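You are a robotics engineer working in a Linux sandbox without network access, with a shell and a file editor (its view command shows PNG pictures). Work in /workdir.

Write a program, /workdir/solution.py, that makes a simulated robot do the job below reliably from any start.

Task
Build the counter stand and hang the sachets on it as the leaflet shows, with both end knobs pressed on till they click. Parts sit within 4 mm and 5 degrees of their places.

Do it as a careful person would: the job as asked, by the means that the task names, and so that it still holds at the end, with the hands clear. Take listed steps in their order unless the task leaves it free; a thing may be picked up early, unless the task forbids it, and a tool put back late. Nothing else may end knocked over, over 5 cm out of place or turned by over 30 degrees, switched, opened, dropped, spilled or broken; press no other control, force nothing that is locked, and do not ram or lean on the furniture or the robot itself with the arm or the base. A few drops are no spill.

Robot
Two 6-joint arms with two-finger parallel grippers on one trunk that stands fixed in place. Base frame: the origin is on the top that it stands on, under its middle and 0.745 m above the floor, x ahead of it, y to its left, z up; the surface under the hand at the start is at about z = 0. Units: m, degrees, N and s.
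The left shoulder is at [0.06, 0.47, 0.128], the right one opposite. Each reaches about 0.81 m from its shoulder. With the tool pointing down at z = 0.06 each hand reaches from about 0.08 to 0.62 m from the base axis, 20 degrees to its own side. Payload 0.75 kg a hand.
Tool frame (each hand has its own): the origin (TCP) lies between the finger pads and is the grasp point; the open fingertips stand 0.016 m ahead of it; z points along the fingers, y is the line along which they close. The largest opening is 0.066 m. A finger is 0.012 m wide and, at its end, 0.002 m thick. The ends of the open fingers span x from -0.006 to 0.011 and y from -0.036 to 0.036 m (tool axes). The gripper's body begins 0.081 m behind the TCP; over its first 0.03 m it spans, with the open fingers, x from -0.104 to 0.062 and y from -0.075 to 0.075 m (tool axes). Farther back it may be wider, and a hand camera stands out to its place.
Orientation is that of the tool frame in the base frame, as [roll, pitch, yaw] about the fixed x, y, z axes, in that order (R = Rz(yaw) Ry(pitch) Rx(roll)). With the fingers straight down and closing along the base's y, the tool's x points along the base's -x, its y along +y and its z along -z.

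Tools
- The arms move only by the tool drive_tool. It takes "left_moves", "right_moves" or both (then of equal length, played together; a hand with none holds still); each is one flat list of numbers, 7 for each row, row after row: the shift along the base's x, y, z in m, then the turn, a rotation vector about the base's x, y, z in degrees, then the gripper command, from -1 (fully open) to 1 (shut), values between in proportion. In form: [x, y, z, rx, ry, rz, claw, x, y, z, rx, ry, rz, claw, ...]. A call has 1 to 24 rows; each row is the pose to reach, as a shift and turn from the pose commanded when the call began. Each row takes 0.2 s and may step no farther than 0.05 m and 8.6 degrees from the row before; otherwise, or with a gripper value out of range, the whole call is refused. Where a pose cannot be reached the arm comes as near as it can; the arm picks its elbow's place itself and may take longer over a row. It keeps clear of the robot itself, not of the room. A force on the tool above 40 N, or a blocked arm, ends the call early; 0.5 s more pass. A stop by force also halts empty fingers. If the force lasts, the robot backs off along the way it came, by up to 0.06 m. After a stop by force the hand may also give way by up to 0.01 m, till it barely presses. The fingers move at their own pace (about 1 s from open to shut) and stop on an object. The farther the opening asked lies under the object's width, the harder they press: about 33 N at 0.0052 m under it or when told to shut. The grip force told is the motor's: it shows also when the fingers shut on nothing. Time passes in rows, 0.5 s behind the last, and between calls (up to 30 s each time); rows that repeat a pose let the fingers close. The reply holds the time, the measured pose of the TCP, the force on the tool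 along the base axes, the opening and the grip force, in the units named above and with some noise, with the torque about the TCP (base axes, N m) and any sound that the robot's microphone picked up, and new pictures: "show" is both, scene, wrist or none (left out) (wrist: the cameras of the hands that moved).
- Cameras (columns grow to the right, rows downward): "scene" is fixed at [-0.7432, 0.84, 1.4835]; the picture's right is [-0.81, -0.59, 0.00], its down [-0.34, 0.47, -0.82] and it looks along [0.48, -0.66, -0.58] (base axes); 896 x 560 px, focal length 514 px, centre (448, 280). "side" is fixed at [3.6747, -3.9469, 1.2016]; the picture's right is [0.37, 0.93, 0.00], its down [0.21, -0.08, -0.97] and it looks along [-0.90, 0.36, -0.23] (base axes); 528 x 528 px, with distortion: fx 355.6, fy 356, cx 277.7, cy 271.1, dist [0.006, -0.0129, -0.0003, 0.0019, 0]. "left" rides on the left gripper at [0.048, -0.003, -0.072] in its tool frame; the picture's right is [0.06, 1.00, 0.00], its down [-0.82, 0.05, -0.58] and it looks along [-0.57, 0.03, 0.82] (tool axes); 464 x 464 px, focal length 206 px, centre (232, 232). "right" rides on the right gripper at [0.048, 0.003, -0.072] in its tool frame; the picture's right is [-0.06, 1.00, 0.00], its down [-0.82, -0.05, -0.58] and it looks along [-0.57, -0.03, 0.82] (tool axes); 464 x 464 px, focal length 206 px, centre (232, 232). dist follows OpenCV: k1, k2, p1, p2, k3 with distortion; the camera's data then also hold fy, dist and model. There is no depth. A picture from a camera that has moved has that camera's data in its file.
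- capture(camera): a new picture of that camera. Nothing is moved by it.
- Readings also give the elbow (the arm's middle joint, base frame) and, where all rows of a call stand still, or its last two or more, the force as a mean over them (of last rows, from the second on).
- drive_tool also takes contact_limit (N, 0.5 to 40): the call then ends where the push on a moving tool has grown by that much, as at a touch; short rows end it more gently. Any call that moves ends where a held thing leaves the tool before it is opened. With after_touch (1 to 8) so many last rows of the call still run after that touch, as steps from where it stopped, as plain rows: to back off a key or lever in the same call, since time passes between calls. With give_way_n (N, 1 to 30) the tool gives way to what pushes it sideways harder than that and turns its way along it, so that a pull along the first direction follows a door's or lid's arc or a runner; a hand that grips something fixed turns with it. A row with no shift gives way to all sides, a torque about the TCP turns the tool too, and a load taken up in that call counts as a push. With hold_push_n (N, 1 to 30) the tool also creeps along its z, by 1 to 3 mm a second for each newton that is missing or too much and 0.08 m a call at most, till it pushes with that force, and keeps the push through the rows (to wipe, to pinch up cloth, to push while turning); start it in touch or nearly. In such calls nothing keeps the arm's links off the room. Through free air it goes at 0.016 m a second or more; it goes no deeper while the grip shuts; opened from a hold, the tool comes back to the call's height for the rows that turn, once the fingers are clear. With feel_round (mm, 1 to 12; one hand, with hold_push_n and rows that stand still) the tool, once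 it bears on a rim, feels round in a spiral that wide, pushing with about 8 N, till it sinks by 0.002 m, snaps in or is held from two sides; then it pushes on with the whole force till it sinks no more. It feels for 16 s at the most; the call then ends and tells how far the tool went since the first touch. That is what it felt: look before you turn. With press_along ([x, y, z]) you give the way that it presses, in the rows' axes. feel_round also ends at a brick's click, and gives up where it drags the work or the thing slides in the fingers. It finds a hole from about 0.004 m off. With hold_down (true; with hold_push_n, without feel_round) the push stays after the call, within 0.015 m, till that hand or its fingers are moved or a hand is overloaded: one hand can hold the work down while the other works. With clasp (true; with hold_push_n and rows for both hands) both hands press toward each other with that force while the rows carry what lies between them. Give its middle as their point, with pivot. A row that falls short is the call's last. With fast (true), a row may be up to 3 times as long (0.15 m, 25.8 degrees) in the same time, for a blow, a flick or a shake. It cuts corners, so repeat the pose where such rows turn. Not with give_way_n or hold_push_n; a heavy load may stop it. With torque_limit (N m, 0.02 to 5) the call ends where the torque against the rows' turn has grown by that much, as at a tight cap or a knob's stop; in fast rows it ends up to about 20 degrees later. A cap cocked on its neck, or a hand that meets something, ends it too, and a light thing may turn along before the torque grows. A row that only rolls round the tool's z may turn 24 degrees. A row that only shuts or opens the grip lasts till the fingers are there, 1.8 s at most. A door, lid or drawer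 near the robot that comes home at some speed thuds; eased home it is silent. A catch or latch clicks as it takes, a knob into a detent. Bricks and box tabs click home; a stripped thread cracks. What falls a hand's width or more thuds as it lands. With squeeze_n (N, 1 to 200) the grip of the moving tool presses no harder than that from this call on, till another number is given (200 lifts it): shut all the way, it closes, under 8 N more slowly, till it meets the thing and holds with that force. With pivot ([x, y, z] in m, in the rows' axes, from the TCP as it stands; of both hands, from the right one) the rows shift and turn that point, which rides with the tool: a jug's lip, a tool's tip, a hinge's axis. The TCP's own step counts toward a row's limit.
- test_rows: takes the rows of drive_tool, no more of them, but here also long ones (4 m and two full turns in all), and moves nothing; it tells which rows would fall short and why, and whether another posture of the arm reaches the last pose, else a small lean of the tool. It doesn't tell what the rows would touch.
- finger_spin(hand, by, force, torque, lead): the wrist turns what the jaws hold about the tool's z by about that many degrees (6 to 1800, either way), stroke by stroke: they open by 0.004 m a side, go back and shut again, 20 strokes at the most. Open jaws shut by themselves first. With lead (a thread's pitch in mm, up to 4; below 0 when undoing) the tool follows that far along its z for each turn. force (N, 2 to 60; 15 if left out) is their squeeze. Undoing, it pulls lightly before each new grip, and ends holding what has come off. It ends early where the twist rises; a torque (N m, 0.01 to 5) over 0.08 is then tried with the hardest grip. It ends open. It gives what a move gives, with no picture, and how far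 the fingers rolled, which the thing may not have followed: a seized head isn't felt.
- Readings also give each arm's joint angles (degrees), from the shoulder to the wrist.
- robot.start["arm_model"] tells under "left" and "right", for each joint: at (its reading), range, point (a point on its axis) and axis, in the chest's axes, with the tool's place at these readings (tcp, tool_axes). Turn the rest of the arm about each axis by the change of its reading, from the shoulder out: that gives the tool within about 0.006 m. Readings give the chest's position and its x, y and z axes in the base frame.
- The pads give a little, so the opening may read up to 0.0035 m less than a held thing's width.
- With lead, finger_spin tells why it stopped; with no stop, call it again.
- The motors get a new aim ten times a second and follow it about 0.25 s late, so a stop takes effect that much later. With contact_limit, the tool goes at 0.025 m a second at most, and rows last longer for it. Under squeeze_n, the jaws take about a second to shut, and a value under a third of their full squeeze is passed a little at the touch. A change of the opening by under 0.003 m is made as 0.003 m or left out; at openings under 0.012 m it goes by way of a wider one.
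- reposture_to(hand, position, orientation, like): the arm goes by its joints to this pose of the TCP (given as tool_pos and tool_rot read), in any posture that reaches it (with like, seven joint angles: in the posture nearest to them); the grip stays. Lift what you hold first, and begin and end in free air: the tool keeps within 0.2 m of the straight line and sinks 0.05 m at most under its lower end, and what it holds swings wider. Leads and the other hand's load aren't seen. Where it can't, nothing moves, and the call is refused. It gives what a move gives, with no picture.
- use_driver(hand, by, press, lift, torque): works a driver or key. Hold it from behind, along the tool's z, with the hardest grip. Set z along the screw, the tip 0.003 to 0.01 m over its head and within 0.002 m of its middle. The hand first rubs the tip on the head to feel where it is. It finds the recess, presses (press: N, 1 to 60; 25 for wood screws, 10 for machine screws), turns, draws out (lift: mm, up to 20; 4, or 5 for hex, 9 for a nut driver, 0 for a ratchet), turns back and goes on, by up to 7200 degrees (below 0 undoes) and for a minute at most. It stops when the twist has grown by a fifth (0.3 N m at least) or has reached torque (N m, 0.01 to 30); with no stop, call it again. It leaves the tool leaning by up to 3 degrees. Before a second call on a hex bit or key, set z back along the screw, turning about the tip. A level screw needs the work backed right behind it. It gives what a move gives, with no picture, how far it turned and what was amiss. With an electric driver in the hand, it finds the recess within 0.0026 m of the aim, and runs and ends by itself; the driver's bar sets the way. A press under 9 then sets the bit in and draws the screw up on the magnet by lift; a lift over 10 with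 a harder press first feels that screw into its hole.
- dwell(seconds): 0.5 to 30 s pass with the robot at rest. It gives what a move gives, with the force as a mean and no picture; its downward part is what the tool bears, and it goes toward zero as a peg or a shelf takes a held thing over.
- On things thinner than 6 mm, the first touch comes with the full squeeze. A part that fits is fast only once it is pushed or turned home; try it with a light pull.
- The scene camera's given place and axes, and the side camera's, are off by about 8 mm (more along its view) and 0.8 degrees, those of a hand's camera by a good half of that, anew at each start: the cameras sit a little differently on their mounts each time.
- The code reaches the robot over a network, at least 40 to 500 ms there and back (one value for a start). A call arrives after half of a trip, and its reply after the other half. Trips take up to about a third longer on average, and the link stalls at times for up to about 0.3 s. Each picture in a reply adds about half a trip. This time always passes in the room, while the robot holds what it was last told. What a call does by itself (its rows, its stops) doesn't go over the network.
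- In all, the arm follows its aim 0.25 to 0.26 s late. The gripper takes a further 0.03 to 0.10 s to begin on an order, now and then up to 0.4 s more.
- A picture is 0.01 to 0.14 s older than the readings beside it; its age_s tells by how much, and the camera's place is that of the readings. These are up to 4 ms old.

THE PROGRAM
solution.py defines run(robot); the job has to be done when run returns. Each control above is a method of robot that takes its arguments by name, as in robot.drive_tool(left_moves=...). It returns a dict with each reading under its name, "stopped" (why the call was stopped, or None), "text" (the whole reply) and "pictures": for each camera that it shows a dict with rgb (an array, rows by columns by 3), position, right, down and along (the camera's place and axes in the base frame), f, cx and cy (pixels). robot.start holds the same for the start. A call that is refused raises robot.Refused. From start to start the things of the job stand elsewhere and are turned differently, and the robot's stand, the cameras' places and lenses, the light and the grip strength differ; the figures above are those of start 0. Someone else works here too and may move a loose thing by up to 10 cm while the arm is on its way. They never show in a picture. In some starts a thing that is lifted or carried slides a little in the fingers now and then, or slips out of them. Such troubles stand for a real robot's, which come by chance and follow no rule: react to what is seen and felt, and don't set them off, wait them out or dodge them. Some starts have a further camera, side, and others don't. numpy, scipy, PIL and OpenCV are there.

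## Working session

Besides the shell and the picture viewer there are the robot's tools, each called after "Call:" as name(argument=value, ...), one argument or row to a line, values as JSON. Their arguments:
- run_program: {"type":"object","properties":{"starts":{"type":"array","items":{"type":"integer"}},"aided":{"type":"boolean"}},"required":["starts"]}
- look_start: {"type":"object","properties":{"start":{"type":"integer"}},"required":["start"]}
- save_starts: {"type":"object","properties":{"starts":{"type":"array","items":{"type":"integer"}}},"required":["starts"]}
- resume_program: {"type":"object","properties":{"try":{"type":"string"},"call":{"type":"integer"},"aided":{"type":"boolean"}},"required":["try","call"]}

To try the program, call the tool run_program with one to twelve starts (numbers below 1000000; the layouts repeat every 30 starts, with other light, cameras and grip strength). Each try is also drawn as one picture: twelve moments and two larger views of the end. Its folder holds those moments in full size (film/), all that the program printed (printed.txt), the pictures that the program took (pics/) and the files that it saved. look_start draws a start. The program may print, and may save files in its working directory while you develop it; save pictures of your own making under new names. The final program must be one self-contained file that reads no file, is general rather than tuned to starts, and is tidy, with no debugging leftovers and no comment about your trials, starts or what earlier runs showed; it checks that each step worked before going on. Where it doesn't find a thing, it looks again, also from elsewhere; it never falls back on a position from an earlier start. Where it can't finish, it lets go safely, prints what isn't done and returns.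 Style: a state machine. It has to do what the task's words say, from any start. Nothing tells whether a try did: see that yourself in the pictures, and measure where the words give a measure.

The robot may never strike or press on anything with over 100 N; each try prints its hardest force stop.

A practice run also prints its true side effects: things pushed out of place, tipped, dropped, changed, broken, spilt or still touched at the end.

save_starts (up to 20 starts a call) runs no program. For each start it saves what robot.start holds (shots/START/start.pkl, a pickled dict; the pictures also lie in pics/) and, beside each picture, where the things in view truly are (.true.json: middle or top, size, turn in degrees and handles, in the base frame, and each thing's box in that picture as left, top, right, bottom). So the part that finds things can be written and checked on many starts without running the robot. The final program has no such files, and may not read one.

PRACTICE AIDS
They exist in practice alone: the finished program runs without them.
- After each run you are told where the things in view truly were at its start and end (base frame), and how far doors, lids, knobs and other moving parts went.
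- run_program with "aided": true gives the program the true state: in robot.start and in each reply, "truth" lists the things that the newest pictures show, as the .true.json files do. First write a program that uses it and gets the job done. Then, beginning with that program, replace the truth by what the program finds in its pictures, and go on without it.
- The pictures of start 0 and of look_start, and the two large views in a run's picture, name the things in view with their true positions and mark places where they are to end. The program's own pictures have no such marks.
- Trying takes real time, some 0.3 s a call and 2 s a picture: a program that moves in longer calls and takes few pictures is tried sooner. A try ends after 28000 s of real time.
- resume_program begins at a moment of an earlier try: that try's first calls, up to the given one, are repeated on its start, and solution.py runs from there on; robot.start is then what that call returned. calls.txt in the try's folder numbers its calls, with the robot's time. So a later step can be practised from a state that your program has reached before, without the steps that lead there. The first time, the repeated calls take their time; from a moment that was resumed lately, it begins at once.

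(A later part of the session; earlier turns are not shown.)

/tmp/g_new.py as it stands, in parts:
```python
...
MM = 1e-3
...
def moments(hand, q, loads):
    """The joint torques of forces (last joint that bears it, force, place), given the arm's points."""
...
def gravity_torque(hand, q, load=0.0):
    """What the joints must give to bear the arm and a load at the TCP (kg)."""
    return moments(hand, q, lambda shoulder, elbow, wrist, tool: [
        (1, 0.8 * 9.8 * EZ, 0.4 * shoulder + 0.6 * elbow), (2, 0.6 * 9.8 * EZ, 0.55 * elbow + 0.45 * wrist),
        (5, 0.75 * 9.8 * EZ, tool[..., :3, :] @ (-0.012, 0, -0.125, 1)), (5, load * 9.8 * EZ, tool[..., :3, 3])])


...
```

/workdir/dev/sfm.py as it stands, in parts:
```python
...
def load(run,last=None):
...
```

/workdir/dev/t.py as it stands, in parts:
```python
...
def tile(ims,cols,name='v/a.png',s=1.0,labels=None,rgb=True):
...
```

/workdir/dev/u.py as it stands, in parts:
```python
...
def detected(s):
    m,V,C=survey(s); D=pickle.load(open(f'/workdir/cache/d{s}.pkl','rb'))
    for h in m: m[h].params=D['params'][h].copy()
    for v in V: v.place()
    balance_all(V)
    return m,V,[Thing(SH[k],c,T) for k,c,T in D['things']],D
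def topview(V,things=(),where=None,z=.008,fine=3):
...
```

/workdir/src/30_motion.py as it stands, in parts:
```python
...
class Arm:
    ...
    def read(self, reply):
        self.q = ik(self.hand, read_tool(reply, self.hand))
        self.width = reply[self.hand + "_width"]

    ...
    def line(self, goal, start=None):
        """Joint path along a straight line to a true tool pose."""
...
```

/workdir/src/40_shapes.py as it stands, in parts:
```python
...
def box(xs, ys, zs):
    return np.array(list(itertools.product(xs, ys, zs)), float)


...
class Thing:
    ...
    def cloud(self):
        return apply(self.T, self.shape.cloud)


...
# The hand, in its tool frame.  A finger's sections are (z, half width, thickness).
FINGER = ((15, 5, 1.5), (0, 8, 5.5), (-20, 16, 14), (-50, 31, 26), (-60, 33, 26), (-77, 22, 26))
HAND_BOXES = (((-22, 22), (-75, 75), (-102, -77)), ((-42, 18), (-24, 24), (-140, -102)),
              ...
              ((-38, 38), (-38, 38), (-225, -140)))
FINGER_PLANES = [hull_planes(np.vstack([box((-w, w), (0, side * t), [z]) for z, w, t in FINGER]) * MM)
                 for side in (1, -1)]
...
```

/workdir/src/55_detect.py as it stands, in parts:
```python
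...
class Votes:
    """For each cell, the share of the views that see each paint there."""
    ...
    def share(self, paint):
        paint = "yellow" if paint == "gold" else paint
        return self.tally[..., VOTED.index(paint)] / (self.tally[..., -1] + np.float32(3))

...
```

```bash
cd /workdir; cat src/50_fit.py src/55_detect.py
```

```text
# ----------------------------------------------------------------------------
# Fitting.  A shape's outline is laid on the edges in one or more views.
# ----------------------------------------------------------------------------
WOOD = np.array([200, 168, 128], np.float32)
PAINTS = {      # middle hue, half its range; saturation from, to; value from, to
    "red": (3, 11, 0.40, 2, 0.25, 2), "orange": (22, 7, 0.58, 2, 0.3, 2), "yellow": (43, 9, 0.56, 2, 0.3, 2),
    "gold": (40, 9, 0.54, 2, 0.25, 2), "green": (115, 45, 0.24, 2, 0.12, 2), "blue": (220, 24, 0.28, 2, 0.12, 2),
    "purple": (290, 32, 0.26, 2, 0.12, 2), "black": (0, 999, -1, 0.5, -1, 0.4), "grey": (0, 999, -1, 0.3, -1, 0.56),
    "chrome": (0, 999, -1, 0.25, 0.4, 0.8), "white": (0, 999, -1, 0.2, 0.72, 9), "wood": (33, 8, 0.23, 0.5, 0.42, 2)}


def to_hsv(colours):
    return cv2.cvtColor(np.ascontiguousarray(colours, np.float32), cv2.COLOR_RGB2HSV)


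def likeness(paint, hsv):
    """How like a paint (0..1) each colour is."""
    hue, spread, s_low, s_high, v_low, v_high = PAINTS[paint]
    h, s, v = hsv[..., 0], hsv[..., 1], hsv[..., 2]
    margins = [(spread - np.abs((h - hue + 180) % 360 - 180)) / (2 + 0.3 * spread),
               np.minimum(s - s_low, s_high - s) / 0.12, np.minimum(v - v_low, v_high - v) / 0.1]
    return np.clip(0.5 + np.minimum.reduce(margins), 0, 1)


def hidden(view, points, pieces=()):
    """Which points the view's own fingers, the other hand or the given pieces hide."""
    return pierced(view.eye, points, [*finger_planes(view.tool, view.width), *view.screens, *pieces])


def wood_samples(view, loose):
    """The picture's own colours where it shows bare bench top."""
    grid = np.mgrid[8:view.rgb.shape[1]:12, 8:view.rgb.shape[0]:12].reshape(2, -1).T
    points = view.on_plane(grid, 0)
    keep = (np.abs(points[:, 0] - 0.33) < 0.3) & (np.abs(points[:, 1]) < 0.5)
    keep[keep] = ~hidden(view, points[keep])
    colours = view.rgb[grid[keep, 1], grid[keep, 0]].astype(np.float32).reshape(-1, 3)
    if not len(colours):
        return colours
    h, s, v = to_hsv(colours[None] * view.gain / 255)[0].T
    return colours[(np.abs(h - 33) < 6 + 12 * loose) & (np.abs(s - 0.36) < 0.1 + 0.1 * loose) & (v > 0.5 - 0.35 * loose)]


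def balance(view, usual):
    """Sets the view's gains so that the bench top has the colour WOOD."""
    view.gain = usual
    samples = wood_samples(view, loose=0.4)
    if len(samples) > 60:
        view.gain = WOOD / np.median(samples, 0)


def nudged(T, twist, about):
    return shifted(turned(T, rot(twist[3:]), about), twist[:3])


def freedom(across, up, tilt, turn):
    """Independent shifts and turns of a thing, one sigma each, as columns."""
    return np.diag([across, across, up, tilt, tilt, turn])


def outline(thing, T, view, others, most):
    """Visible outline samples: points, directions along and across, weights, which are painted."""
    shape, edges = thing.shape, thing.shape.edges
    sight = edges.point - apply(inv(T), view.eye)
    index = np.flatnonzero((np.sum(edges.face * sight, 1) < 0) != (np.sum(edges.other_face * sight, 1) < 0))
    pixels, depth = view.project(apply(T, edges.point[index]))
    across = np.cross(edges.along[index], unit(sight[index]))
    length = shape.SPACING * norm(across) * view.f / np.maximum(depth, 0.01)
    shown = view.inside(pixels, depth, 5)
    if not shown.any():
        return None
    index, across, length = index[shown], unit(across[shown]), np.minimum(length[shown], 4)
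    total = np.cumsum(length)
    picks = np.unique(np.searchsorted(total, np.arange(1.0, total[-1], max(3.0, total[-1] / most))))
    index, across = index[picks], across[picks]
    across *= np.sign(np.sum(across * edges.out[index], 1))[:, None]
    rim = ~edges.other_face[index].any(1)
    probe = edges.point[index] + np.where(rim[:, None], 2.5 * MM * edges.face[index], 0.8 * MM * across)
    eye = apply(inv(T), view.eye)
    keep = ~pierced(eye, probe, shape.planes) & ~hidden(view, apply(T, probe), others)
    keep &= rim | ~edges.painted[index] | ~pierced(eye, probe, shape.painted_planes, 3.0)
    if not keep.any():
        return None
    index = index[keep]
    return apply(T, edges.point[index]), edges.along[index] @ T[:3, :3].T, across[keep] @ T[:3, :3].T, edges.painted[index]


def in_front(view, thing, T, others):
    """The pieces of those other things that may hide some of this one."""
    middle, pieces = apply(T, thing.shape.middle) - view.eye, []
    for other in others:
        there = other.middle - view.eye
        spread = math.asin(min(1, thing.shape.radius / norm(middle))) + math.asin(min(1, other.shape.radius / norm(there)))
        if other is not thing and angle(middle, there) < spread:
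            pieces += other.planes()
    return pieces


class Trace:
    """The edges that lie across a thing's outline, up to `reach` pixels to either side."""

    def __init__(self, thing, T, views, others, reach, most=90):
        self.reach, self.about = reach, apply(T, thing.shape.middle)
        steps = np.arange(-reach - 3, reach + 4)
        rows, profiles, painted, self.owner, self.points = [np.zeros((0, 6))], [], [], [], []
        for k, view in enumerate(views):
            seen = outline(thing, T, view, in_front(view, thing, T, others), most)
            if seen is None:
                continue
            points, along, across, is_painted = seen
            pixels, depth = view.project(points)
            way = unit(view.project(points + 0.1 * MM * along)[0] - pixels)
            normal = np.column_stack([way[:, 1], -way[:, 0]])
            scale = np.sum((view.project(points + 0.1 * MM * across)[0] - pixels) * normal, 1) / (0.1 * MM)
            line = pixels[:, None] + (normal * np.sign(scale)[:, None])[:, None] * steps[:, None]
            profiles.append([view.colours(line + side * way[:, None]) for side in (-1.0, 0.0, 1.0)])
            rows.append(np.hstack([across, np.cross(points - self.about, across)]) * np.abs(scale)[:, None])
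            painted.append(is_painted)
            self.owner += [k] * len(points)
            self.points.append(points)
        self.J, self.owner = np.vstack(rows), np.array(self.owner, int)
        self.count = len(self.J)
        if self.count:
            self.find_edges(np.concatenate(profiles, 1), np.concatenate(painted), thing.colour)

    def find_edges(self, strips, painted, paint):
        profiles = strips.mean(0)
        change, aside = norm(profiles[:, 2:] - profiles[:, :-2]), (strips[2] - strips[0])
        aside = norm(aside[:, 2:-4] + aside[:, 3:-3] + aside[:, 4:-2]) / 3
        square = 1 / (1 + (aside / (0.55 * change[:, 2:-2] + 0.01)) ** 4)
        slope = change / (0.25 + profiles[:, 1:-1].mean(2))
        before, here, after = slope[:, 1:-3], slope[:, 2:-2], slope[:, 3:-1]
        peak = (here > before) & (here >= after)
        self.place = np.arange(-self.reach, self.reach + 1) + 0.5 * (after - before) / np.maximum(
            2 * here - before - after, 1e-6) * peak
        hsv = to_hsv(profiles)
        like = np.where(painted[:, None], likeness(paint, hsv), likeness("chrome", hsv))
        inner = np.maximum.reduce([like[:, :-6], like[:, 1:-5], like[:, 2:-4]])
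        outer = np.minimum(like[:, 5:-1], like[:, 6:])
        floor = np.where(painted & (paint != "chrome"), 0.08, 0.35)[:, None]
        self.strength = peak * square * (1 - np.exp(-(here / 0.13) ** 2)) * (floor + (1 - floor) * inner * (1 - 0.85 * outer))

    def match(self, twist, sigma):
        """Per sample, the likeliest edge after a twist: its weight and how far off it is."""
        miss = self.place - (self.J @ twist)[:, None]
        weight = self.strength * np.exp(-0.5 * (miss / sigma) ** 2)
        best = np.arange(self.count), weight.argmax(1)
        return weight[best], miss[best]

    def scores(self, twists, sigma):
        """Mean edge strength under each of many twists (rows)."""
        kernel = np.exp(-0.5 * (np.arange(-8, 9) / sigma) ** 2)
        table = np.minimum(ndimage.convolve1d(self.strength, kernel, axis=1, mode="constant"), 1)
        table = np.pad(table, ((0, 0), (1, 1))).astype(np.float32)
        column = np.clip(np.rint(twists @ self.J.T) + self.reach + 1, 0, table.shape[1] - 1).astype(np.int32)
        return table.ravel()[column + np.arange(self.count, dtype=np.int32) * table.shape[1]].mean(1)


Fit = namedtuple("Fit", "T score count")
DRAWS = np.random.default_rng(0).standard_normal((400, 6))


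def fit(thing, T, views, free, others=(), search=True):
    """The pose near T (within a few times `free`) that lays the outline best on the edges."""
    about, x = apply(T, thing.shape.middle), np.zeros(free.shape[1])
    size = norm(norm(free[:3])) + 0.6 * thing.shape.radius * norm(norm(free[3:]))
    pixels = size * max([view.f / max(norm(about - view.eye), 0.07) for view in views], default=0)
    stages = [("cloud", 1.2), ("cloud", 0.4), ("descent", 2.0), ("scan", 1.8)] if search else [("descent", 2.0)]
    for stage, spread in stages + [("descent", 1.2)]:
        reach = 5 if stage == "descent" else int(np.clip(1.8 * spread * pixels, 4, 45))
        trace = Trace(thing, nudged(T, free @ x, about), views, others, reach, 50 if stage == "cloud" else 90)
        if trace.count < 6:
            return Fit(T, 0.0, 0)
        A, step = trace.J @ free, np.zeros_like(x)
        for shrink in (1.0, 0.5, 0.25):
            if stage == "descent":
                weight, miss = trace.match(free @ step, spread * (0.5 + 0.5 * shrink))
                step += np.linalg.solve(A.T * weight @ A + np.eye(len(x)), A.T @ (weight * miss) - x - step)
                continue
            if stage == "cloud":
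                tries, sigma = spread * shrink * DRAWS[:, :len(x)], np.clip(0.22 * spread * pixels * shrink, 1, 4)
            else:
                directions = np.linalg.eigh(A.T @ A)[1].T
                tries, sigma = np.vstack([np.outer(np.linspace(-5, 5, 81) * shrink, d) for d in directions]), 1.0
            tries = np.vstack([step, step + tries])
            step = tries[np.argmax(trace.scores(tries @ free.T, sigma) - 0.003 * np.sum((x + tries) ** 2, 1))]
        x = x + step
    return Fit(nudged(T, free @ x, about), float(trace.match(free @ step, 1.0)[0].mean()), trace.count)


def paint_match(thing, T, views, others=()):
    """How far the thing's place in the views has its paint."""
    shape, likes = thing.shape, [[0.0]]
    for view in views:
        eye = apply(inv(T), view.eye)
        points = apply(T, shape.core[~pierced(eye, shape.core, shape.planes[len(shape.painted_planes):])])
        pixels, depth = view.project(points)
        shown = view.inside(pixels, depth) & ~hidden(view, points, in_front(view, thing, T, others))
        if shown.any():
            hsv = to_hsv(view.colours(pixels[shown][None]))
            like = likeness(thing.colour, hsv)
            likes.append(np.maximum(like, likeness("white", hsv))[0] if thing.colour == "chrome" else like[0])
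    return float(np.mean(np.concatenate(likes)))
# ----------------------------------------------------------------------------
# Finding things.  The views vote on the paint of each cell above the bench;
# shapes are tried on the votes, and the likely ones are fitted to the edges.
# ----------------------------------------------------------------------------
CELL, LEVEL, PAD = 4 * MM, 7 * MM, 64
GRID_LOW, GRID_SIZE = np.array([-0.06, -0.72, 0.003]), np.array([186, 361, 22])
VOTED = ("red", "orange", "yellow", "green", "blue", "purple", "black", "grey", "chrome", "white", "wood")
KIT = ((FOOT, "grey", 1), (RAIL, "red", 2), (HEADER, "yellow", 1), (SACHET, "orange", 2), (SACHET, "green", 2),
       (SACHET, "blue", 2), (SACHET, "purple", 2), (POST, "black", 2), (POST, "chrome", 2), (KNOB, "gold", 2))
RESTS = {TRAY: [0], FOOT: [0], RAIL: [0], HEADER: [0, 100], SACHET: [0, 91], POST: [0, 90], KNOB: [0, 90]}   # tilts


def solids(things):
    return [thing for thing in things if thing.shape is not TRAY]


def clear_pixels(view, known=()):
    """Where the picture shows something below the camera that is neither a hand nor a known thing."""
    height, width = view.rgb.shape[:2]
    rays = view.rays(np.mgrid[0:width:8, 0:height:8].T.reshape(-1, 2) + 3.5)
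    clear = (rays[:, 2] < -0.15) & ~hidden(view, view.eye + rays)
    clear = cv2.erode(clear.astype(np.uint8).reshape(math.ceil(height / 8), -1), np.ones((2, 2), np.uint8))
    clear = np.ascontiguousarray(np.kron(clear, np.ones((8, 8), np.uint8))[:height, :width])
    for thing in solids(known):
        for piece in thing.shape.pieces:
            pixels, depth = view.project(apply(thing.T, piece))
            if depth.min() > 0.02:
                hull = cv2.convexHull(np.rint(pixels).astype(np.int32))
                cv2.polylines(cv2.fillConvexPoly(clear, hull, 0), [hull], True, 0, 3)
    return clear


def cell_of(points):
    return np.rint((points - GRID_LOW) / (CELL, CELL, LEVEL)).astype(int)


def flattened(view, image, z, fine=1, flags=cv2.INTER_NEAREST):
    """An image of the view, laid on the grid's plane at height z, with `fine` pixels to a cell."""
    K = np.array([[view.f, 0, view.centre[0]], [0, view.f, view.centre[1]], [0, 0, 1]]) @ view.R.T
    H = K @ np.column_stack([CELL / fine * EY, CELL / fine * EX, np.r_[GRID_LOW[:2], z] - view.eye])
    return cv2.warpPerspective(image, H, tuple(fine * GRID_SIZE[1::-1]), flags=flags | cv2.WARP_INVERSE_MAP)


SPOTS = GRID_LOW[:2] + CELL * np.moveaxis(np.indices(GRID_SIZE[:2]), 0, -1)       # x and y of each column
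ROBOT_FEET = (norm(SPOTS) < 0.05) | (norm(np.abs(SPOTS) - SHOULDER["left"][:2]) < 0.1) | (SPOTS[..., 0] < 0.02)


class Votes:
    """For each cell, the share of the views that see each paint there."""

    def __init__(self, views, known=()):
        self.views, self.clear = views, [clear_pixels(view, known) for view in views]
        tally = np.zeros((GRID_SIZE[2], GRID_SIZE[0], GRID_SIZE[1], 3), np.int32)      # a byte for each paint
        for view, clear in zip(views, self.clear):
            hsv = to_hsv(view.rgb * (view.gain / 255))
            marks = np.dstack([4 * likeness(paint, hsv) + 0.5 for paint in VOTED] + [np.full(hsv.shape[:2], 4)])
            marks = np.ascontiguousarray(marks.astype(np.uint8) * clear[..., None]).view(np.int32)
            for level, z in enumerate(GRID_LOW[2] + LEVEL * np.arange(GRID_SIZE[2])):
                if z < view.eye[2] - 0.02:
                    tally[level] += flattened(view, marks, z)
        self.tally = tally.view(np.uint8).transpose(1, 2, 0, 3)

    def share(self, paint):
        paint = "yellow" if paint == "gold" else paint
        return self.tally[..., VOTED.index(paint)] / (self.tally[..., -1] + np.float32(3))

    @functools.lru_cache(4)
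    def rings(self, z, radius):
        """For each column, how well a level ring around it lies on the edges."""
        lines, count = 0, 1.0
        for view, clear in zip(self.views, self.clear):
            image = flattened(view, np.log(view.rgb * view.gain + 60), z, 2, cv2.INTER_LINEAR)
            seen = cv2.erode(flattened(view, clear, z, 2), np.ones((3, 3), np.uint8)) * (z < view.eye[2] - 0.05)
            slope = cv2.Sobel(image, -1, 1, 0) + 1j * cv2.Sobel(image, -1, 0, 1)
            lines, count = lines + seen * np.sum(slope ** 2, 2) / (np.sum(np.abs(slope) ** 2, 2) + 0.4), count + seen
        around = (np.arange(-12, 13) + 1j * np.arange(-12, 13)[:, None]) * CELL / 2
        kernel = np.exp(-((np.abs(around) - radius) / (2 * MM)) ** 2 + 2j * np.angle(around))
        score = sum(cv2.filter2D(part(lines / count), -1, part(kernel)) for part in (np.real, np.imag))
        return ndimage.maximum_filter(score, 2)[::2, ::2] / np.abs(kernel).sum()


def resting(shape, tilt):
    """The shape's pose when it lies tilted so on z = 0, with its middle over the origin."""
    T = pose(R=axis_rot(1, tilt * DEG))
    lowest = 0 if tilt == 0 else apply(T, shape.corners)[:, 2].min()
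    return shifted(T, -np.r_[apply(T, shape.middle)[:2], lowest])


@functools.lru_cache(None)
def template(shape, tilt):
    """Points on a resting shape's paint, and points of free air around it."""
    T, draw = resting(shape, tilt), np.random.default_rng(0)
    painted = shape.depth(shape.cloud)[:len(shape.painted_planes)].min(0) < 0.5 * MM
    inner = apply(T, shape.cloud[painted])
    inner = inner[inner[:, 2] > min(5 * MM, inner[:, 2].mean())]
    count = round(60 + 12000 * shape.radius ** 2)
    around = inner[draw.integers(len(inner), size=60 * count)] + draw.normal(size=(60 * count, 3)) * (0.012, 0.012, 0.004)
    around = around[around[:, 2] < inner[:, 2].max() + (6 * MM if shape.radius < 0.1 else 0)]
    around = around[(cKDTree(apply(T, shape.cloud)).query(around)[0] > 7 * MM) & (around[:, 2] > 0)
                    & (shape.depth(apply(inv(T), around)).min(0) > 0)]
    return inner[draw.choice(len(inner), count)], around[:count]


def peaks(scores, spots, most, apart):
    """Indices of the highest scores that lie well apart."""
    scores, found = scores.copy(), []
    while len(found) < most and len(scores) and scores.max() > 0.06:
        found.append(scores.argmax())
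        scores[norm(spots - spots[found[-1]]) < apart] = 0
    return found


def proposals(votes, shape, colour, tilt, where, ground, most):
    """The likeliest poses of a thing that rests with a tilt."""
    if shape is POST and tilt == 0:
        scores = np.maximum(*(votes.rings(base + POST_SHOULDER - MM, 15 * MM) for base in (0, TRAY_TOP)))[where]
        return [pose(np.r_[SPOTS[where][i], ground[where][i]]) for i in peaks(scores, SPOTS[where], most, 0.025)]
    share = votes.share(colour)
    if colour == "white":
        share = share - 0.5 * votes.share("wood")
    if colour == "chrome":
        share = share + votes.share("white") * (cv2.dilate(ground, disc(0.012)) == 0)[..., None]
    share = np.pad(share, ((PAD, PAD), (PAD, PAD), (0, 4)))
    steps, flat = np.array(share.strides) // share.itemsize, share.ravel()
    stride = 3 if shape is TRAY else 2 if shape.radius > 0.1 else 1
    inner, around = template(shape, tilt)
    level = cell_of(np.median(inner, 0))[2]
    near = ndimage.maximum_filter(share[PAD:-PAD, PAD:-PAD, level:level + 2].max(2), 11 if shape is RAIL else 3) * where
    cells = np.argwhere(near[::stride, ::stride] > 0.25) * stride
    cells = cells[np.argsort(-near[tuple(cells.T)])[:5000]]
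    spots, bases = SPOTS[tuple(cells.T)], ground[tuple(cells.T)]
    origin = (cells + PAD) @ steps[:2] + np.rint(bases / LEVEL).astype(int)
    turns = 1 if tilt == 0 and shape.symmetry == ROUND else 60 if stride > 1 else 24
    yaws = np.arange(turns // (2 if tilt == 0 and shape.symmetry == 2 else 1)) * 2 * math.pi / turns

    def mean(points, yaw):
        offsets = cell_of(points @ axis_rot(2, yaw).T + GRID_LOW * (1, 1, 0)) @ steps
        return flat[origin[:, None] + offsets].mean(1)

    scores = np.array([mean(inner, yaw) - 0.8 * mean(around, yaw) for yaw in yaws])
    return [flat_pose(*spots[i], bases[i], yaws[scores[:, i].argmax()]) @ resting(shape, tilt)
            for i in peaks(scores.max(0), spots, most, 0.25 if shape is TRAY else min(0.4 * shape.radius + 0.01, 0.03))]


def best_views(thing, views, most=7):
    """The views that show the thing largest, from as many sides as can be."""
    points = apply(thing.T, thing.shape.cloud[::len(thing.shape.cloud) // 24])
    sights = np.array([thing.middle - view.eye for view in views])
    worth = np.array([np.mean(view.inside(*view.project(points), 6) & ~hidden(view, points)) for view in views])
    worth, chosen = worth / np.maximum(norm(sights), 0.15), []
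    while len(chosen) < most and worth.max() > 0.3:
        chosen.append(worth.argmax())
        worth = worth * (1 - 0.5 * np.maximum(unit(sights) @ unit(sights[chosen[-1]]), 0) ** 16)
        worth[chosen] = 0
    return [views[i] for i in chosen]


def end_for_end(shape, T):
    """The pose with the paint in the same place, but turned half round."""
    paint = np.vstack(shape.pieces[:len(shape.painted_planes)])
    return turned(T, axis_rot(2, math.pi), apply(T, (paint.min(0) + paint.max(0)) / 2))


def overlap(a, b):
    """The share of the smaller thing that lies within the other."""
    a, b = sorted((a, b), key=lambda thing: thing.shape.radius)
    if norm(a.middle - b.middle) > a.shape.radius + b.shape.radius:
        return 0.0
    return np.mean(b.shape.depth(apply(inv(b.T) @ a.T, a.shape.cloud[::5])).min(0) < 2 * MM)


def loose_freedom(shape, reach=1.0):
    tilt = (1.0 if shape.radius > 0.1 else 4.0) * DEG
    return freedom(4 * MM * reach, 3 * MM, tilt, reach * min(4 * MM / shape.radius, 15 * DEG))


def ground_map(things):
    return TRAY_TOP * covered([thing for thing in things if thing.shape is TRAY])


def on_map(grid, points):
    cells = np.clip(cell_of(points)[..., :2], 0, GRID_SIZE[:2] - 1)
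    return grid[cells[..., 0], cells[..., 1]]


def plausible(thing, where, ground):
    """Whether the thing lies on the bench, neither sunk into it nor afloat."""
    cloud = thing.cloud()[::3]
    height = np.percentile(cloud[:, 2] - on_map(ground, cloud), 2)
    return on_map(where, cloud).mean() > 0.8 and -6 * MM < height < 16 * MM


def detect(votes, shape, colour, count, known, where):
    """Up to `count` things of a kind besides the known ones, each with a score."""
    ground, solid = ground_map(known), solids(known)
    ground *= shape is not TRAY
    tried, vacant = [], where & ~covered([thing for thing in solid if thing.shape in (RAIL, HEADER, POST)])
    vacant &= cv2.erode(where.astype(np.uint8), disc(0.024 if shape is POST else 0.008)) > 0
    for tilt, base in itertools.product(RESTS[shape], np.unique(ground)):
        most = count + {POST: 5, SACHET: 2, TRAY: 0}.get(shape, 1)
        for T in proposals(votes, shape, colour, tilt, vacant & (ground == base), ground, most):
            thing = Thing(shape, colour, T)
            if any(overlap(thing, other) > 0.4 for other in solid):
                continue
            views = best_views(thing, votes.views)
            turns, free = 6 if shape is SACHET and tilt == 0 else 1, loose_freedom(shape)
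            fits = [fit(thing, T @ flat_pose(0, 0, 0, math.pi * k / turns), views, free, solid) for k in range(turns)]
            best = max(fits, key=lambda f: f.score)
            again = [best.T] if tilt == 0 and shape.symmetry != 1 else [best.T, end_for_end(shape, best.T)]
            best = max([best] + [fit(thing, T, views, loose_freedom(shape), solid) for T in again], key=lambda f: f.score)
            thing.T = best.T
            if plausible(thing, where, ground):
                match = paint_match(thing, best.T, views, solid)
                thing.dbg = (best.score, match)
                tried.append((best.score * best.count / (best.count + 15) * min(1, match / (0.27 if shape is SACHET else 0.5)) ** 2, thing))
    found = []
    for score, thing in sorted(tried, key=lambda t: -t[0]):
        if len(found) < count and all(overlap(thing, other) < 0.25 for other in [*solid, *(f[1] for f in found)]):
            found.append((score, thing))
    return found


def edge_terms(things, views, known):
    """What the things' outlines say about the arm parameters, with the things' own poses left free."""
    size = len(ArmModel.SIGMA)
    H, g = np.zeros((2 * size, 2 * size)), np.zeros(2 * size)
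    jacobians = np.zeros((len(views), 6, 2 * size))
    for jacobian, view in zip(jacobians, views):
        at = HANDS.index(view.hand) * size
        jacobian[:, at:at + size] = camera_jacobian(view)
    eyes, steps = np.array([view.eye for view in views]), []
    for thing in things:
        trace = Trace(thing, thing.T, views, known, 6, most=60)
        if trace.count < 20:
            continue
        weight, miss = trace.match(np.zeros(6), 2.0)
        weight *= 0.25 / (1 + (miss / 1.2) ** 2)
        across, turning = trace.J[:, :3], trace.J[:, 3:]
        by_camera = -np.hstack([across, turning + np.cross(trace.about - eyes[trace.owner], across)])
        A = np.hstack([(by_camera[:, None] @ jacobians[trace.owner])[:, 0], trace.J])
        base = thing.T[2, 3] - TRAY_TOP * (thing.T[2, 3] > TRAY_TOP / 2 and thing.shape not in (TRAY, FOOT))
        level = thing.shape in (TRAY, FOOT, RAIL) and thing.T[2, 2] > math.cos(1.5 * DEG)
        off = np.r_[0, 0, base, np.cross(EZ, thing.T[:3, 2])] * level
        prior = np.r_[0.02, 0.02, [0.4 * MM, 0.1 * DEG, 0.1 * DEG] if level else [0.02, 0.2, 0.2], 0.2] ** -2.0
        full, slope = A.T * weight @ A, -A.T @ (weight * miss)
        own, mixed = np.linalg.inv(full[-6:, -6:] + np.diag(prior)), full[:-6, -6:]
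        own_slope = slope[-6:] + prior * off
        H += full[:-6, :-6] - mixed @ own @ mixed.T
        g += slope[:-6] - mixed @ own @ own_slope
        steps.append((thing, trace.about, -own @ own_slope, -own @ mixed.T))
    return (H, g), steps


def refine(bundle, things, rounds):
    """Fits the arm models to the features and to the things' outlines together."""
    def parameters():
        return np.concatenate([bundle.models[hand].params for hand in HANDS])

    for _ in range(rounds):
        extra, steps = edge_terms(things, bundle.views, things)
        before = parameters()
        bundle.step(0.7, extra)
        for thing, about, own, by_arms in steps:
            thing.T = nudged(thing.T, own + by_arms @ (parameters() - before), about)


def disc(radius):
    size = 2 * round(radius / CELL) + 1
    return cv2.getStructuringElement(cv2.MORPH_ELLIPSE, (size, size))


def covered(things, margin=0.0):
    """Which columns lie under or within `margin` of the things."""
    mask = np.zeros(GRID_SIZE[:2], np.uint8)
    for thing in things:
        corners = (apply(thing.T, thing.shape.corners)[:, :2] - GRID_LOW[:2]) / CELL
        cv2.fillConvexPoly(mask, cv2.convexHull(np.rint(corners[:, ::-1]).astype(np.int32)), 1)
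    return cv2.dilate(mask, disc(margin)) > 0


def worktop(votes, things):
    """The columns over the bench top and the trays, where loose things can be."""
    bare = (votes.share("wood")[..., 0] > 0.4) | covered(things, CELL) | ROBOT_FEET
    bare = cv2.morphologyEx(bare.astype(np.uint8), cv2.MORPH_OPEN, disc(0.008))
    labels = ndimage.label(cv2.morphologyEx(bare, cv2.MORPH_CLOSE, disc(0.07)))[0]
    return (labels == np.bincount(labels[labels > 0]).argmax()) & ~ROBOT_FEET
```

```bash
cd /workdir; cat dev/u.py dev/rec.py dev/e_survey.py dev/build.sh /tmp/det.py; grep -n "def gravity_torque" -A 16 src/10_geom.py
```

```text
import os
os.environ['OPENBLAS_NUM_THREADS']='1'
exec(open('/workdir/dev/t.py').read())
for _f in sorted(glob.glob('/workdir/src/[1-8]*.py')): exec(compile(open(_f).read(),_f,'exec'))
import time,sys
def load_views(run,models=None):
    L=pickle.load(open(f'/workdir/runs/{run}/log.pkl','rb'))
    P=[(i,h,r) for i,(n,k,r) in enumerate(L) for h in HANDS if h in r.get('pictures',{}) and h+'_width' in r]
    if models is None:
        models={}
        for h in HANDS:
            M=np.array([inv(read_tool(r,h))@read_camera(r['pictures'][h]) for i,g,r in P if g==h])
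            models[h]=ArmModel(h,pose(M[:,:3,3].mean(0),Rotation.from_matrix(M[:,:3,:3]).mean().as_matrix()))
    V=[]
    for i,h,r in P: V.append(View(models[h],r['pictures'][h],r[h+'_width'])); V[-1].i=i
    return models,V
def showp(models):
    for h,m in models.items():
        p=m.params; print(h[0],'off',np.round(p[:6]/DEG,2),'tilt',np.round(p[6:8]/DEG,2),'sh',np.round(p[8:11]/MM,1),'cam',np.round(p[11:14]/MM,1),np.round(p[14:17]/DEG,2),'flex',np.round(p[17:]/DEG,2))
def ortho(v,O,U,W,ur,wr,s=5,grid=10):
    "image of the plane O+u*U+w*W (mm ranges), s px/mm, w upward"
    u=np.arange(ur[0]*s,ur[1]*s)/s; w=np.arange(wr[1]*s,wr[0]*s,-1)/s
    P=np.array(O)+u[None,:,None]*MM*np.array(U)+w[:,None,None]*MM*np.array(W)
    px,_=v.project(P); im=cv2.remap(v.rgb,px[...,0].astype('f4'),px[...,1].astype('f4'),cv2.INTER_CUBIC); o=im.copy()
    for a in range(-300,300,grid):
        if ur[0]<=a<ur[1]: x=int((a-ur[0])*s); cv2.line(o,(x,0),(x,9999),(0,255,255),1); cv2.putText(im,str(a),(x-6,im.shape[0]-3),0,.38,(0,0,255),1)
        if wr[0]<=a<wr[1]: y=int((wr[1]-a)*s); cv2.line(o,(0,y),(9999,y),(0,255,255),1); cv2.putText(im,str(a),(0,y+4),0,.38,(0,0,255),1)
    return cv2.addWeighted(im,.75,o,.25,0)
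def tri(obs):
    A=np.zeros((3,3));b=np.zeros(3)
    for v,p in obs: d=v.rays(p); M=np.eye(3)-np.outer(d,d); A+=M;b+=M@v.eye
    X=np.linalg.solve(A,b); return X
def load_cal(run,cal=None):
    C=pickle.load(open(f'/workdir/runs/{cal or run}/cal.pkl','rb')); models={h:ArmModel(h,C[h][0]) for h in C}
    for h in C: models[h].params=C[h][1]
    return load_views(run,models)

import zlib
def records(run,pix=True):
    f=open(f'/workdir/runs/{run}/rec.pkl','rb'); L=[]
    while True:
        try: L.append(pickle.load(f))
        except EOFError: break
    if pix:
        P={}
        for p in glob.glob(f'/workdir/runs/{run}/pics/*.png'):
            if 'left' in p or 'right' in p:
                im=np.ascontiguousarray(cv2.imread(p)[...,::-1]); P[zlib.crc32(im.tobytes())]=im
        for n,k,r in L:
            if n!='note':
                for c,p in (r.get('pictures') or {}).items(): p['rgb']=P.get(p['rgb'])
    return L
def rec_views(run):
    L=records(run); P=[(i,h,r) for i,(n,k,r) in enumerate(L) if n not in('note','start') for h in HANDS if h in (r.get('pictures') or {})]
    models={}
    for h in HANDS:
        M=np.array([inv(read_tool(r,h))@read_camera(r['pictures'][h]) for i,g,r in P if g==h and h+'_tool_pos' in r])
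        models[h]=ArmModel(h,pose(M[:,:3,3].mean(0),Rotation.from_matrix(M[:,:3,:3]).mean().as_matrix()))
    V=[]
    for i,h,r in P: V.append(View(models[h],r['pictures'][h],r.get(h+'_width',.066))); V[-1].i=i
    return models,V
def truth(s): return json.load(open(f'/workdir/shots/{s%30}/pics/000_scene.true.json'))['things']
def survey(s):
    C=pickle.load(open(f'/workdir/cache/{s}.pkl','rb')); models={h:ArmModel(h,C['mount'][h]) for h in HANDS}
    for h in HANDS: models[h].params=C['params'][h].copy()
    return models,[View(models[h],p,w) for h,p,w in C['pics']],C
LAY=list(range(30))+[32]
def balance_all(V):
    for h in HANDS:
        W=[v for v in V if v.hand==h]
        if not W: continue
        g=WOOD/np.median(np.vstack([wood_samples(v,1) for v in W]),0)
        for v in W: balance(v,g)
def overlay(v,things,s=3,around=None,size=None,others=()):
    im=cv2.resize(np.uint8(255*np.clip(v.rgb*v.gain/255,0,1)**.8),None,fx=s,fy=s,interpolation=cv2.INTER_CUBIC)
    for t in things:
        o=outline(t,t.T,v,in_front(v,t,t.T,others),400)
        if o is None: continue
        for p in (v.project(o[0])[0]+.5)*s-.5: cv2.circle(im,tuple(np.int32(np.round(p*8))),6,(0,255,255),-1,cv2.LINE_AA,3)
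    if around is not None:
        c,z=v.project(np.array(around)); r=int(size*v.f/max(z,.03)*s); c=np.int32(c*s)
        im=cv2.resize(cv2.getRectSubPix(im,(2*r,2*r),(float(c[0]),float(c[1]))),(300,300),interpolation=cv2.INTER_AREA if r>150 else cv2.INTER_CUBIC)
    return im
COL={'hazelnut':'orange','pistachio':'green','chickpea':'blue','raisin':'purple'}
def match_truth(t,TR):
    L=[r for r in TR if t.shape.kind in r['name'] and COL.get(r['name'].split()[0],t.colour)==t.colour]
    if not L: return None
    return min(L,key=lambda r:norm(np.array(r['centre'])-t.middle))
def compare(t,TR):
    r=match_truth(t,TR)
    if r is None: return None
    d=(t.middle-np.array(r['centre']))/MM; tilt=angle(t.T[:3,2],EZ)/DEG-r['tilt']
    dy=wrap(yaw_of(-t.T[:3,1])-(r['yaw']+180)*DEG)/DEG
    if t.shape.symmetry==2: dy=(dy+90)%180-90
    if t.shape.symmetry==0: dy=0
    return d,tilt,dy
SH={s.kind:s for s in (FOOT,RAIL,HEADER,SACHET,POST,KNOB,TRAY)}
def detected(s):
    m,V,C=survey(s); D=pickle.load(open(f'/workdir/cache/d{s}.pkl','rb'))
    for h in m: m[h].params=D['params'][h].copy()
    for v in V: v.place()
    balance_all(V)
    return m,V,[Thing(SH[k],c,T) for k,c,T in D['things']],D
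def topview(V,things=(),where=None,z=.008,fine=3):
    A=np.array([np.dstack([flattened(v,np.uint8(np.clip(v.rgb*v.gain,0,255)),z,fine,cv2.INTER_LINEAR),flattened(v,clear_pixels(v),z,fine)]) for v in V])
    S=np.where(A[...,3:]>0,A[...,:3].astype(np.uint16),999); S.sort(0); n=(A[...,3]>0).sum(0)
    im=np.ascontiguousarray(np.uint8(np.minimum(np.take_along_axis(S,(n//2)[None,...,None].clip(0,len(V)-1),0)[0],255)))
    if where is not None:
        w=cv2.resize(np.uint8(where),None,fx=fine,fy=fine,interpolation=0); im[w-cv2.erode(w,np.ones((3,3)))>0]=(255,0,255)
    for t in things:
        for p in t.shape.pieces:
            c=(apply(t.T,p)[:,:2]-GRID_LOW[:2])/CELL*fine
            cv2.polylines(im,[cv2.convexHull(np.int32(np.round(c[:,::-1]*8)))],True,(0,255,255),1,cv2.LINE_AA,3)
    return np.ascontiguousarray(im[::-1,::-1])
# dev only: records all calls (without pixels) so that a run can be replayed offline
import pickle as _pk, time as _tm, zlib as _zl
class Recorder:
    def __init__(s, robot):
        s._r=robot; s.Refused=robot.Refused; s.start=robot.start; s._f=open('rec.pkl','wb'); s._put('start',{},robot.start)
    def _put(s,n,k,r):
        r=dict(r)
        if r.get('pictures'): r['pictures']={c:{**p,'rgb':_zl.crc32(np.ascontiguousarray(p['rgb']).tobytes())} for c,p in r['pictures'].items()}
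        _pk.dump((n,k,r),s._f); s._f.flush()
    def note(s,n,**k): _pk.dump(('note',n,k),s._f); s._f.flush()
    def __getattr__(s,n):
        def f(**k):
            r=getattr(s._r,n)(**k); s._put(n,k,r); return r
        return f
SURVEY = ((0.19, 0.14, 0.28, -70, 10, -90), (0.37, 0.19, 0.29, 80, 5, 0), (0.37, 0.14, 0.3, 80, -15, 0), (0.19, 0.27, 0.29, 30, 30, 0), (0.25, 0.34, 0.29, 60, 35, 0), (0.29, 0.49, 0.27, -10, 45, -70), (0.23, 0.19, 0.27, -80, 35, 0), (0.37, 0.24, 0.27, -110, -15, 0), (0.26, 0.55, 0.28, -110, -15, 0), (0.35, 0.55, 0.3, -30, 0, 70), (0.36, 0.49, 0.29, -90, 30, 20), (0.27, 0.55, 0.3, -60, 30, 0))
def run(robot):
    import time
    t0=time.time()
    robot=Recorder(robot); rig=Rig(robot)
    rig.follow({h:[ik(h,pose((.28,s*.22,.29),hand_axes(0)))] for h,s in zip(HANDS,(1,-1))})
    for h in HANDS: rig.synchronise(h)
    for x,y,z,yaw,lean,roll in SURVEY:
        Q={h:ik(h,pose((x,s*y,z),hand_axes(s*yaw*DEG,lean*DEG,s*roll*DEG))) for h,s in zip(HANDS,(1,-1))}
        r=rig.follow({h:[q] for h,q in Q.items()},ending=(1,1,1,0),show='wrist')
        robot.note('err',**{h:(Q[h],a.q,a.way) for h,a in rig.arms.items()})
    if MORE: MORE(robot,rig)
MORE=None
#!/bin/sh
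# sh dev/build.sh [exp.py] : src (+ recorder + experiment) -> solution.py
cd /workdir
if [ -n "$1" ]; then
  { echo "import os"; echo "os.environ['OPENBLAS_NUM_THREADS']='1'"; for f in src/*.py dev/rec.py $1; do cat $f; echo; echo; done; } > solution.py
else
  python - <<'P'
import glob
open('solution.py','w').write('\n\n\n'.join(open(f).read().strip('\n') for f in sorted(glob.glob('src/*.py')))+'\n')
P
fi
python -m py_compile solution.py && wc -l solution.py
exec(open('dev/u.py').read())
for s in map(int,sys.argv[1:]):
    m,V,C=survey(s); balance_all(V); t0=time.time()
    b=Bundle(m,V)
    for sc in [30,10,4,2,1,.7,.7]: b.step(sc)
    votes=Votes(V); t1=time.time(); known=[]; where=~ROBOT_FEET; sc={}
    for shape,colour,n in ((TRAY,'white',2),)+KIT[:2]:
        for q,t in detect(votes,shape,colour,n,known,where): known.append(t); sc[t]=q
    refine(b,known,3); votes=Votes(V); where=worktop(votes,known)
    for shape,colour,n in KIT[2:]:
        if (shape,colour) in ((POST,'black'),(POST,'chrome')): votes=Votes(V,known)
        for q,t in detect(votes,shape,colour,n,known,where): known.append(t); sc[t]=q
    refine(b,known,3)
    TR=truth(s); cs={t:compare(t,TR) for t in known}; off=np.median([c[0] for c in cs.values() if c],0); out=[]
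    for t in known:
        c=cs[t]
        if t.shape is TRAY and sc[t]<.25: out.append('T%.2f/%.2f(%d,%d)'%(*t.dbg,*t.middle[:2]/MM))
        elif t.shape is KNOB:
            if sc[t]<.3 or not t.upright: out.append('K%.1f(%d,%d,%d t%d)'%(sc[t],*t.middle/MM,angle(t.T[:3,2],EZ)/DEG))
        elif c and (sc[t]<.3 or norm(c[0]-off)>9 or abs(c[1])>5 or abs(c[2])>6): out.append('%s %.2f/%.2f %s t%d y%d;'%(t,*t.dbg,np.round(c[0]-off).astype(int),c[1],c[2]))
    print(s,len(known),np.round(off).astype(int),'min%.2f'%min(sc[t] for t in known),'%.0fs'%(time.time()-t0),*out,flush=True)
    pickle.dump(dict(params={h:m[h].params for h in m},things=[(t.shape.kind,t.colour,t.T) for t in known],where=where,points=b.points(),err=np.bincount(b.track,b.error)/np.bincount(b.track),n=np.bincount(b.track)),open(f'cache/d{s}.pkl','wb'))
176:def gravity_torque(hand, q, load=0.0):
177-    """What the arm's weight and a load at the TCP (kg) put on each joint."""
178-    elbow, wrist, axes, tool = chain(hand, q)
179-    points = joint_points(hand, elbow, wrist)
180-    masses = [(1, 0.8, 0.4 * points[1] + 0.6 * elbow), (2, 0.6, 0.55 * elbow + 0.45 * wrist),
181-              (5, 0.75, apply(tool, (-0.012, 0, -0.125))), (5, load, tool[:3, 3])]
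182-    torque = np.zeros(6)
183-    for last, kg, at in masses:
184-        lever = at - points[:last + 1]
185-        torque[:last + 1] += 9.8 * kg * (axes[:last + 1, 1] * lever[:, 0] - axes[:last + 1, 0] * lever[:, 1])
186-    return torque
187-
188-
189-def read_tool(reply, hand):
190-    R = Rotation.from_euler("xyz", reply[hand + "_tool_rot"], degrees=True).as_matrix()
191-    return pose(reply[hand + "_tool_pos"], R)
192-
```

View /workdir/start0/pics/000_scene.png

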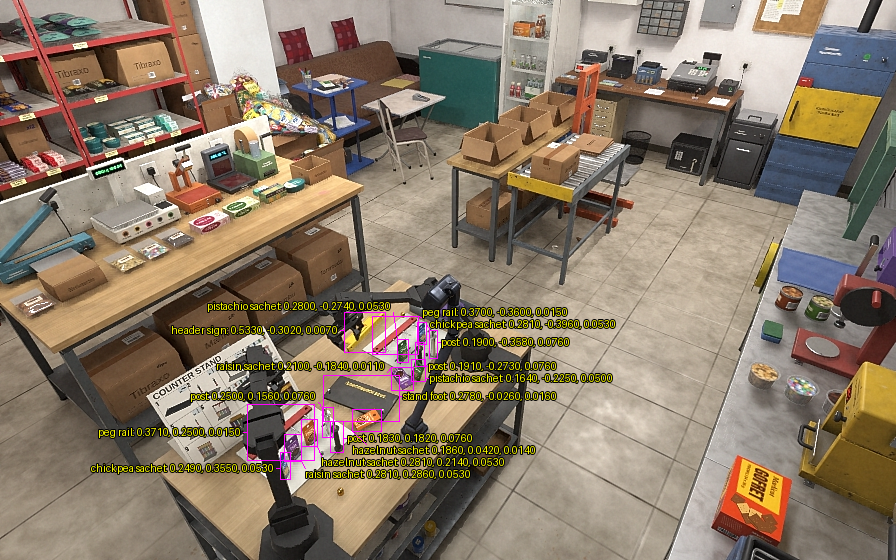

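```bash
cd /workdir; cat dev/t.py; cat > /tmp/tv.py <<'E'
exec(open('dev/u.py').read())
ims=[]
for s in map(int,sys.argv[1:]):
    m,V,th,D=detected(s); im=topview(V,th,D['where'],fine=2); cv2.putText(im,str(s),(5,20),0,.7,(255,0,0),2); ims.append(im)
tile(ims,2)
E
python /tmp/tv.py 0 1 3 4 9 13
```

```text
import cv2,numpy as np,pickle,glob,json
np.set_printoptions(precision=3,suppress=True,linewidth=200)
def tile(ims,cols,name='v/a.png',s=1.0,labels=None,rgb=True):
    ims=[np.ascontiguousarray(i[...,::-1] if rgb else i) for i in ims]
    ims=[cv2.resize(i,None,fx=s,fy=s,interpolation=cv2.INTER_CUBIC if s>1 else cv2.INTER_AREA) if s!=1 else i.copy() for i in ims]
    H=max(i.shape[0] for i in ims);W=max(i.shape[1] for i in ims)
    ims=[cv2.copyMakeBorder(i,0,H-i.shape[0],0,W-i.shape[1],0) for i in ims]
    for k,i in enumerate(ims): cv2.putText(i,str(k if labels is None else labels[k]),(3,18),0,.6,(0,255,255),2)
    while len(ims)%cols: ims.append(np.zeros_like(ims[0]))
    cv2.imwrite('/workdir/'+name,np.vstack([np.hstack(ims[r:r+cols]) for r in range(0,len(ims),cols)]))
```

View /workdir/v/a.png

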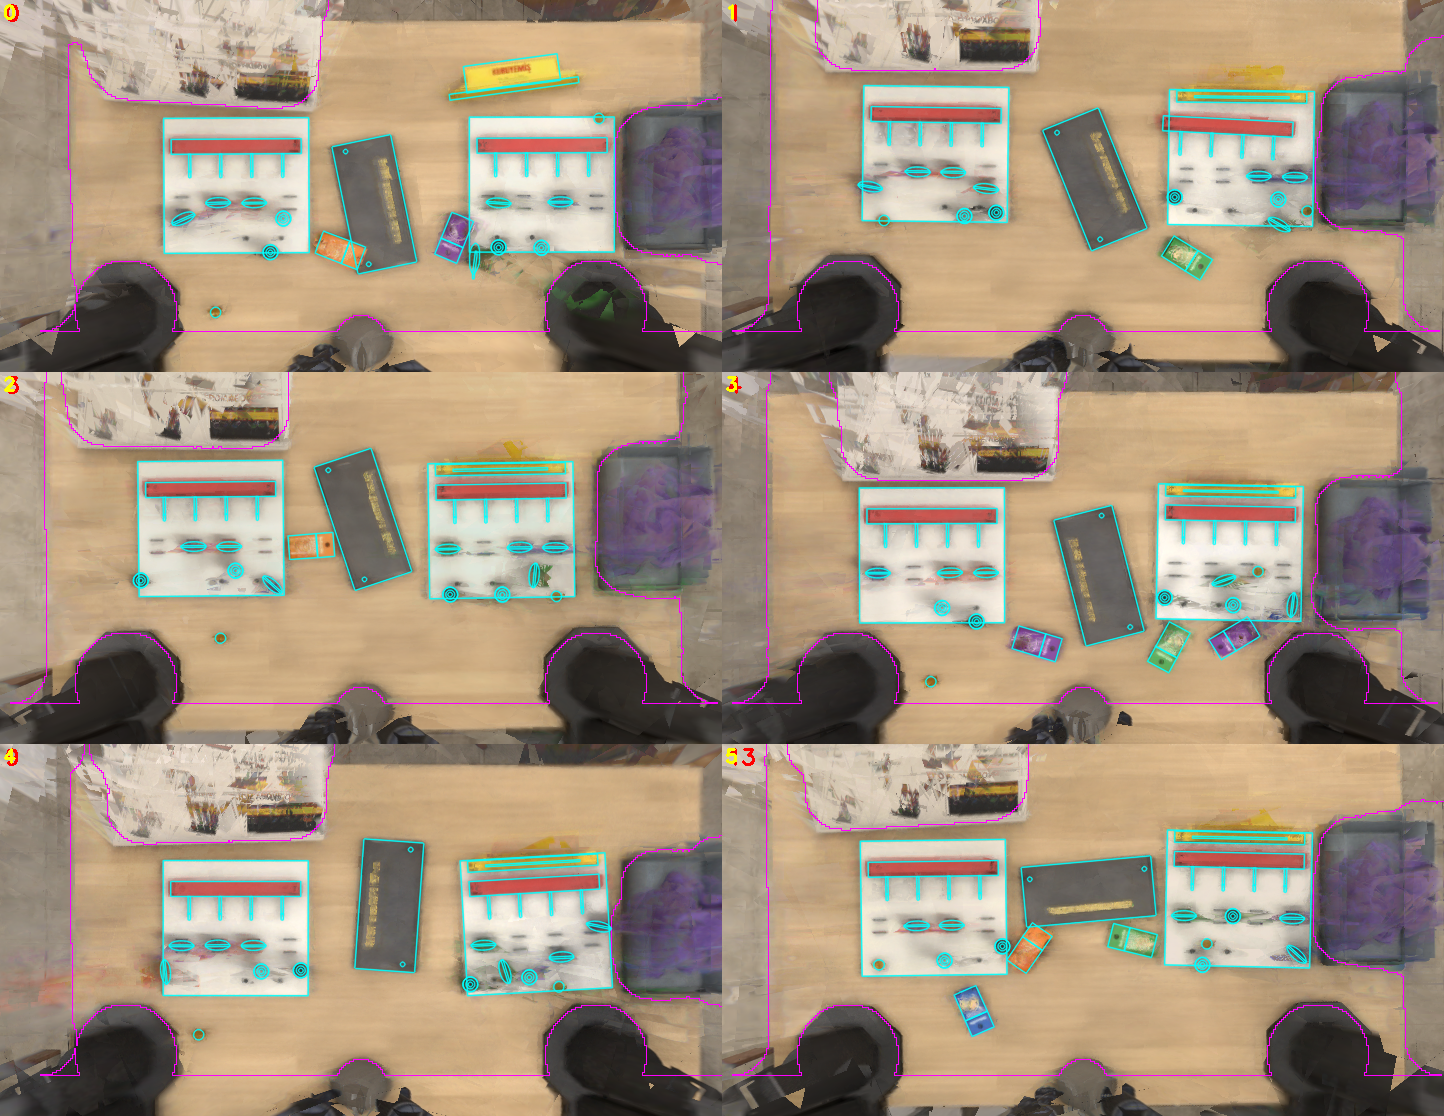

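```bash
cd /workdir; python - <<'E'
import re
s=open('/tmp/g_new.py').read()
s=s.replace('''    """What the joints must give to bear the arm and a load at the TCP (kg)."""
    return moments(''','''    """What the arm's weight and a load at the TCP (kg) put on each joint."""
    return -moments(''')
open('src/10_geom.py','w').write(s)
s=open('src/40_shapes.py').read()
s=s.replace('box((-w, w), (0, side * t), [z])','box((FINGER_X / MM - w, FINGER_X / MM + w), (0, side * t), [z])').replace("FINGER = ((15","FINGER_X, FINGER_TIP = 3 * MM, 16 * MM\nFINGER = ((15")
open('src/40_shapes.py','w').write(s)
E
cat > /tmp/fx.py <<'E'
exec(open('dev/u.py').read())
print(gravity_torque('left',np.radians([-32,1,91,0,88,-32.])))
ims=[]
for s in map(int,sys.argv[1:]):
    m,V,th,D=detected(s); P=D['points'][(D['n']>=3)&(D['err']<.6)]
    P=P[(np.abs(P[:,1])<.8)&(P[:,0]>-.1)&(P[:,0]<.8)&(P[:,2]>-.02)]
    tr=cKDTree(np.vstack([t.cloud() for t in th])); P=P[(tr.query(P)[0]>.012)&(P[:,2]>.015)]
    im=np.full((420,720,3),255,np.uint8)
    for k,(sel,ax,o) in enumerate(((P[:,1]>-.05,0,-.1),(P[:,1]<-.05,1,-.8))):
        for p in P[sel]: cv2.circle(im,(int(k*360+(p[ax]-o)*400),int(400-p[2]*800)),1,(0,0,0),-1)
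    for z in (0,.1,.2,.3): cv2.line(im,(0,int(400-z*800)),(720,int(400-z*800)),(255,200,200))
    ims.append(im)
    vo=Votes(V,th); g=np.maximum(vo.share('grey'),vo.share('chrome'))
    a=np.uint8(255*np.clip(np.dstack([g[...,2],g[...,1],g[...,3]]),0,1))[::-1,::-1]; ims.append(cv2.resize(a,None,fx=2,fy=2,interpolation=0))
tile(ims,2)
E
python /tmp/fx.py 0 9; python - <<'E'
import json
for s in (0,9):
    for t in json.load(open(f'/workdir/shots/{s}/pics/000_scene.true.json'))['things']:
        if not any(k in t['name'] for k in ('sachet','post','rail')): print(s,{k:v for k,v in t.items() if k!='box'})
E
```

```text
[-0.     4.233  3.072 -0.047  0.075 -0.   ]
0 {'name': 'stand foot', 'centre': [0.278, -0.026, 0.016], 'size': [0.26, 0.12, 0.032], 'yaw': 11.0, 'tilt': 0, 'foot_top_z': [0.0, 0.032]}
0 {'name': 'header sign', 'centre': [0.533, -0.302, 0.007], 'size': [0.26, 0.022, 0.062], 'yaw': -82.0, 'tilt': 100, 'foot_top_z': [-0.009, 0.023]}
9 {'name': 'stand foot', 'centre': [0.361, -0.057, 0.016], 'size': [0.26, 0.12, 0.032], 'yaw': 176.0, 'tilt': 0, 'foot_top_z': [0.0, 0.032]}
9 {'name': 'header sign', 'centre': [0.446, -0.343, 0.039], 'size': [0.26, 0.022, 0.062], 'yaw': -87.0, 'tilt': 0, 'foot_top_z': [0.008, 0.07]}
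```

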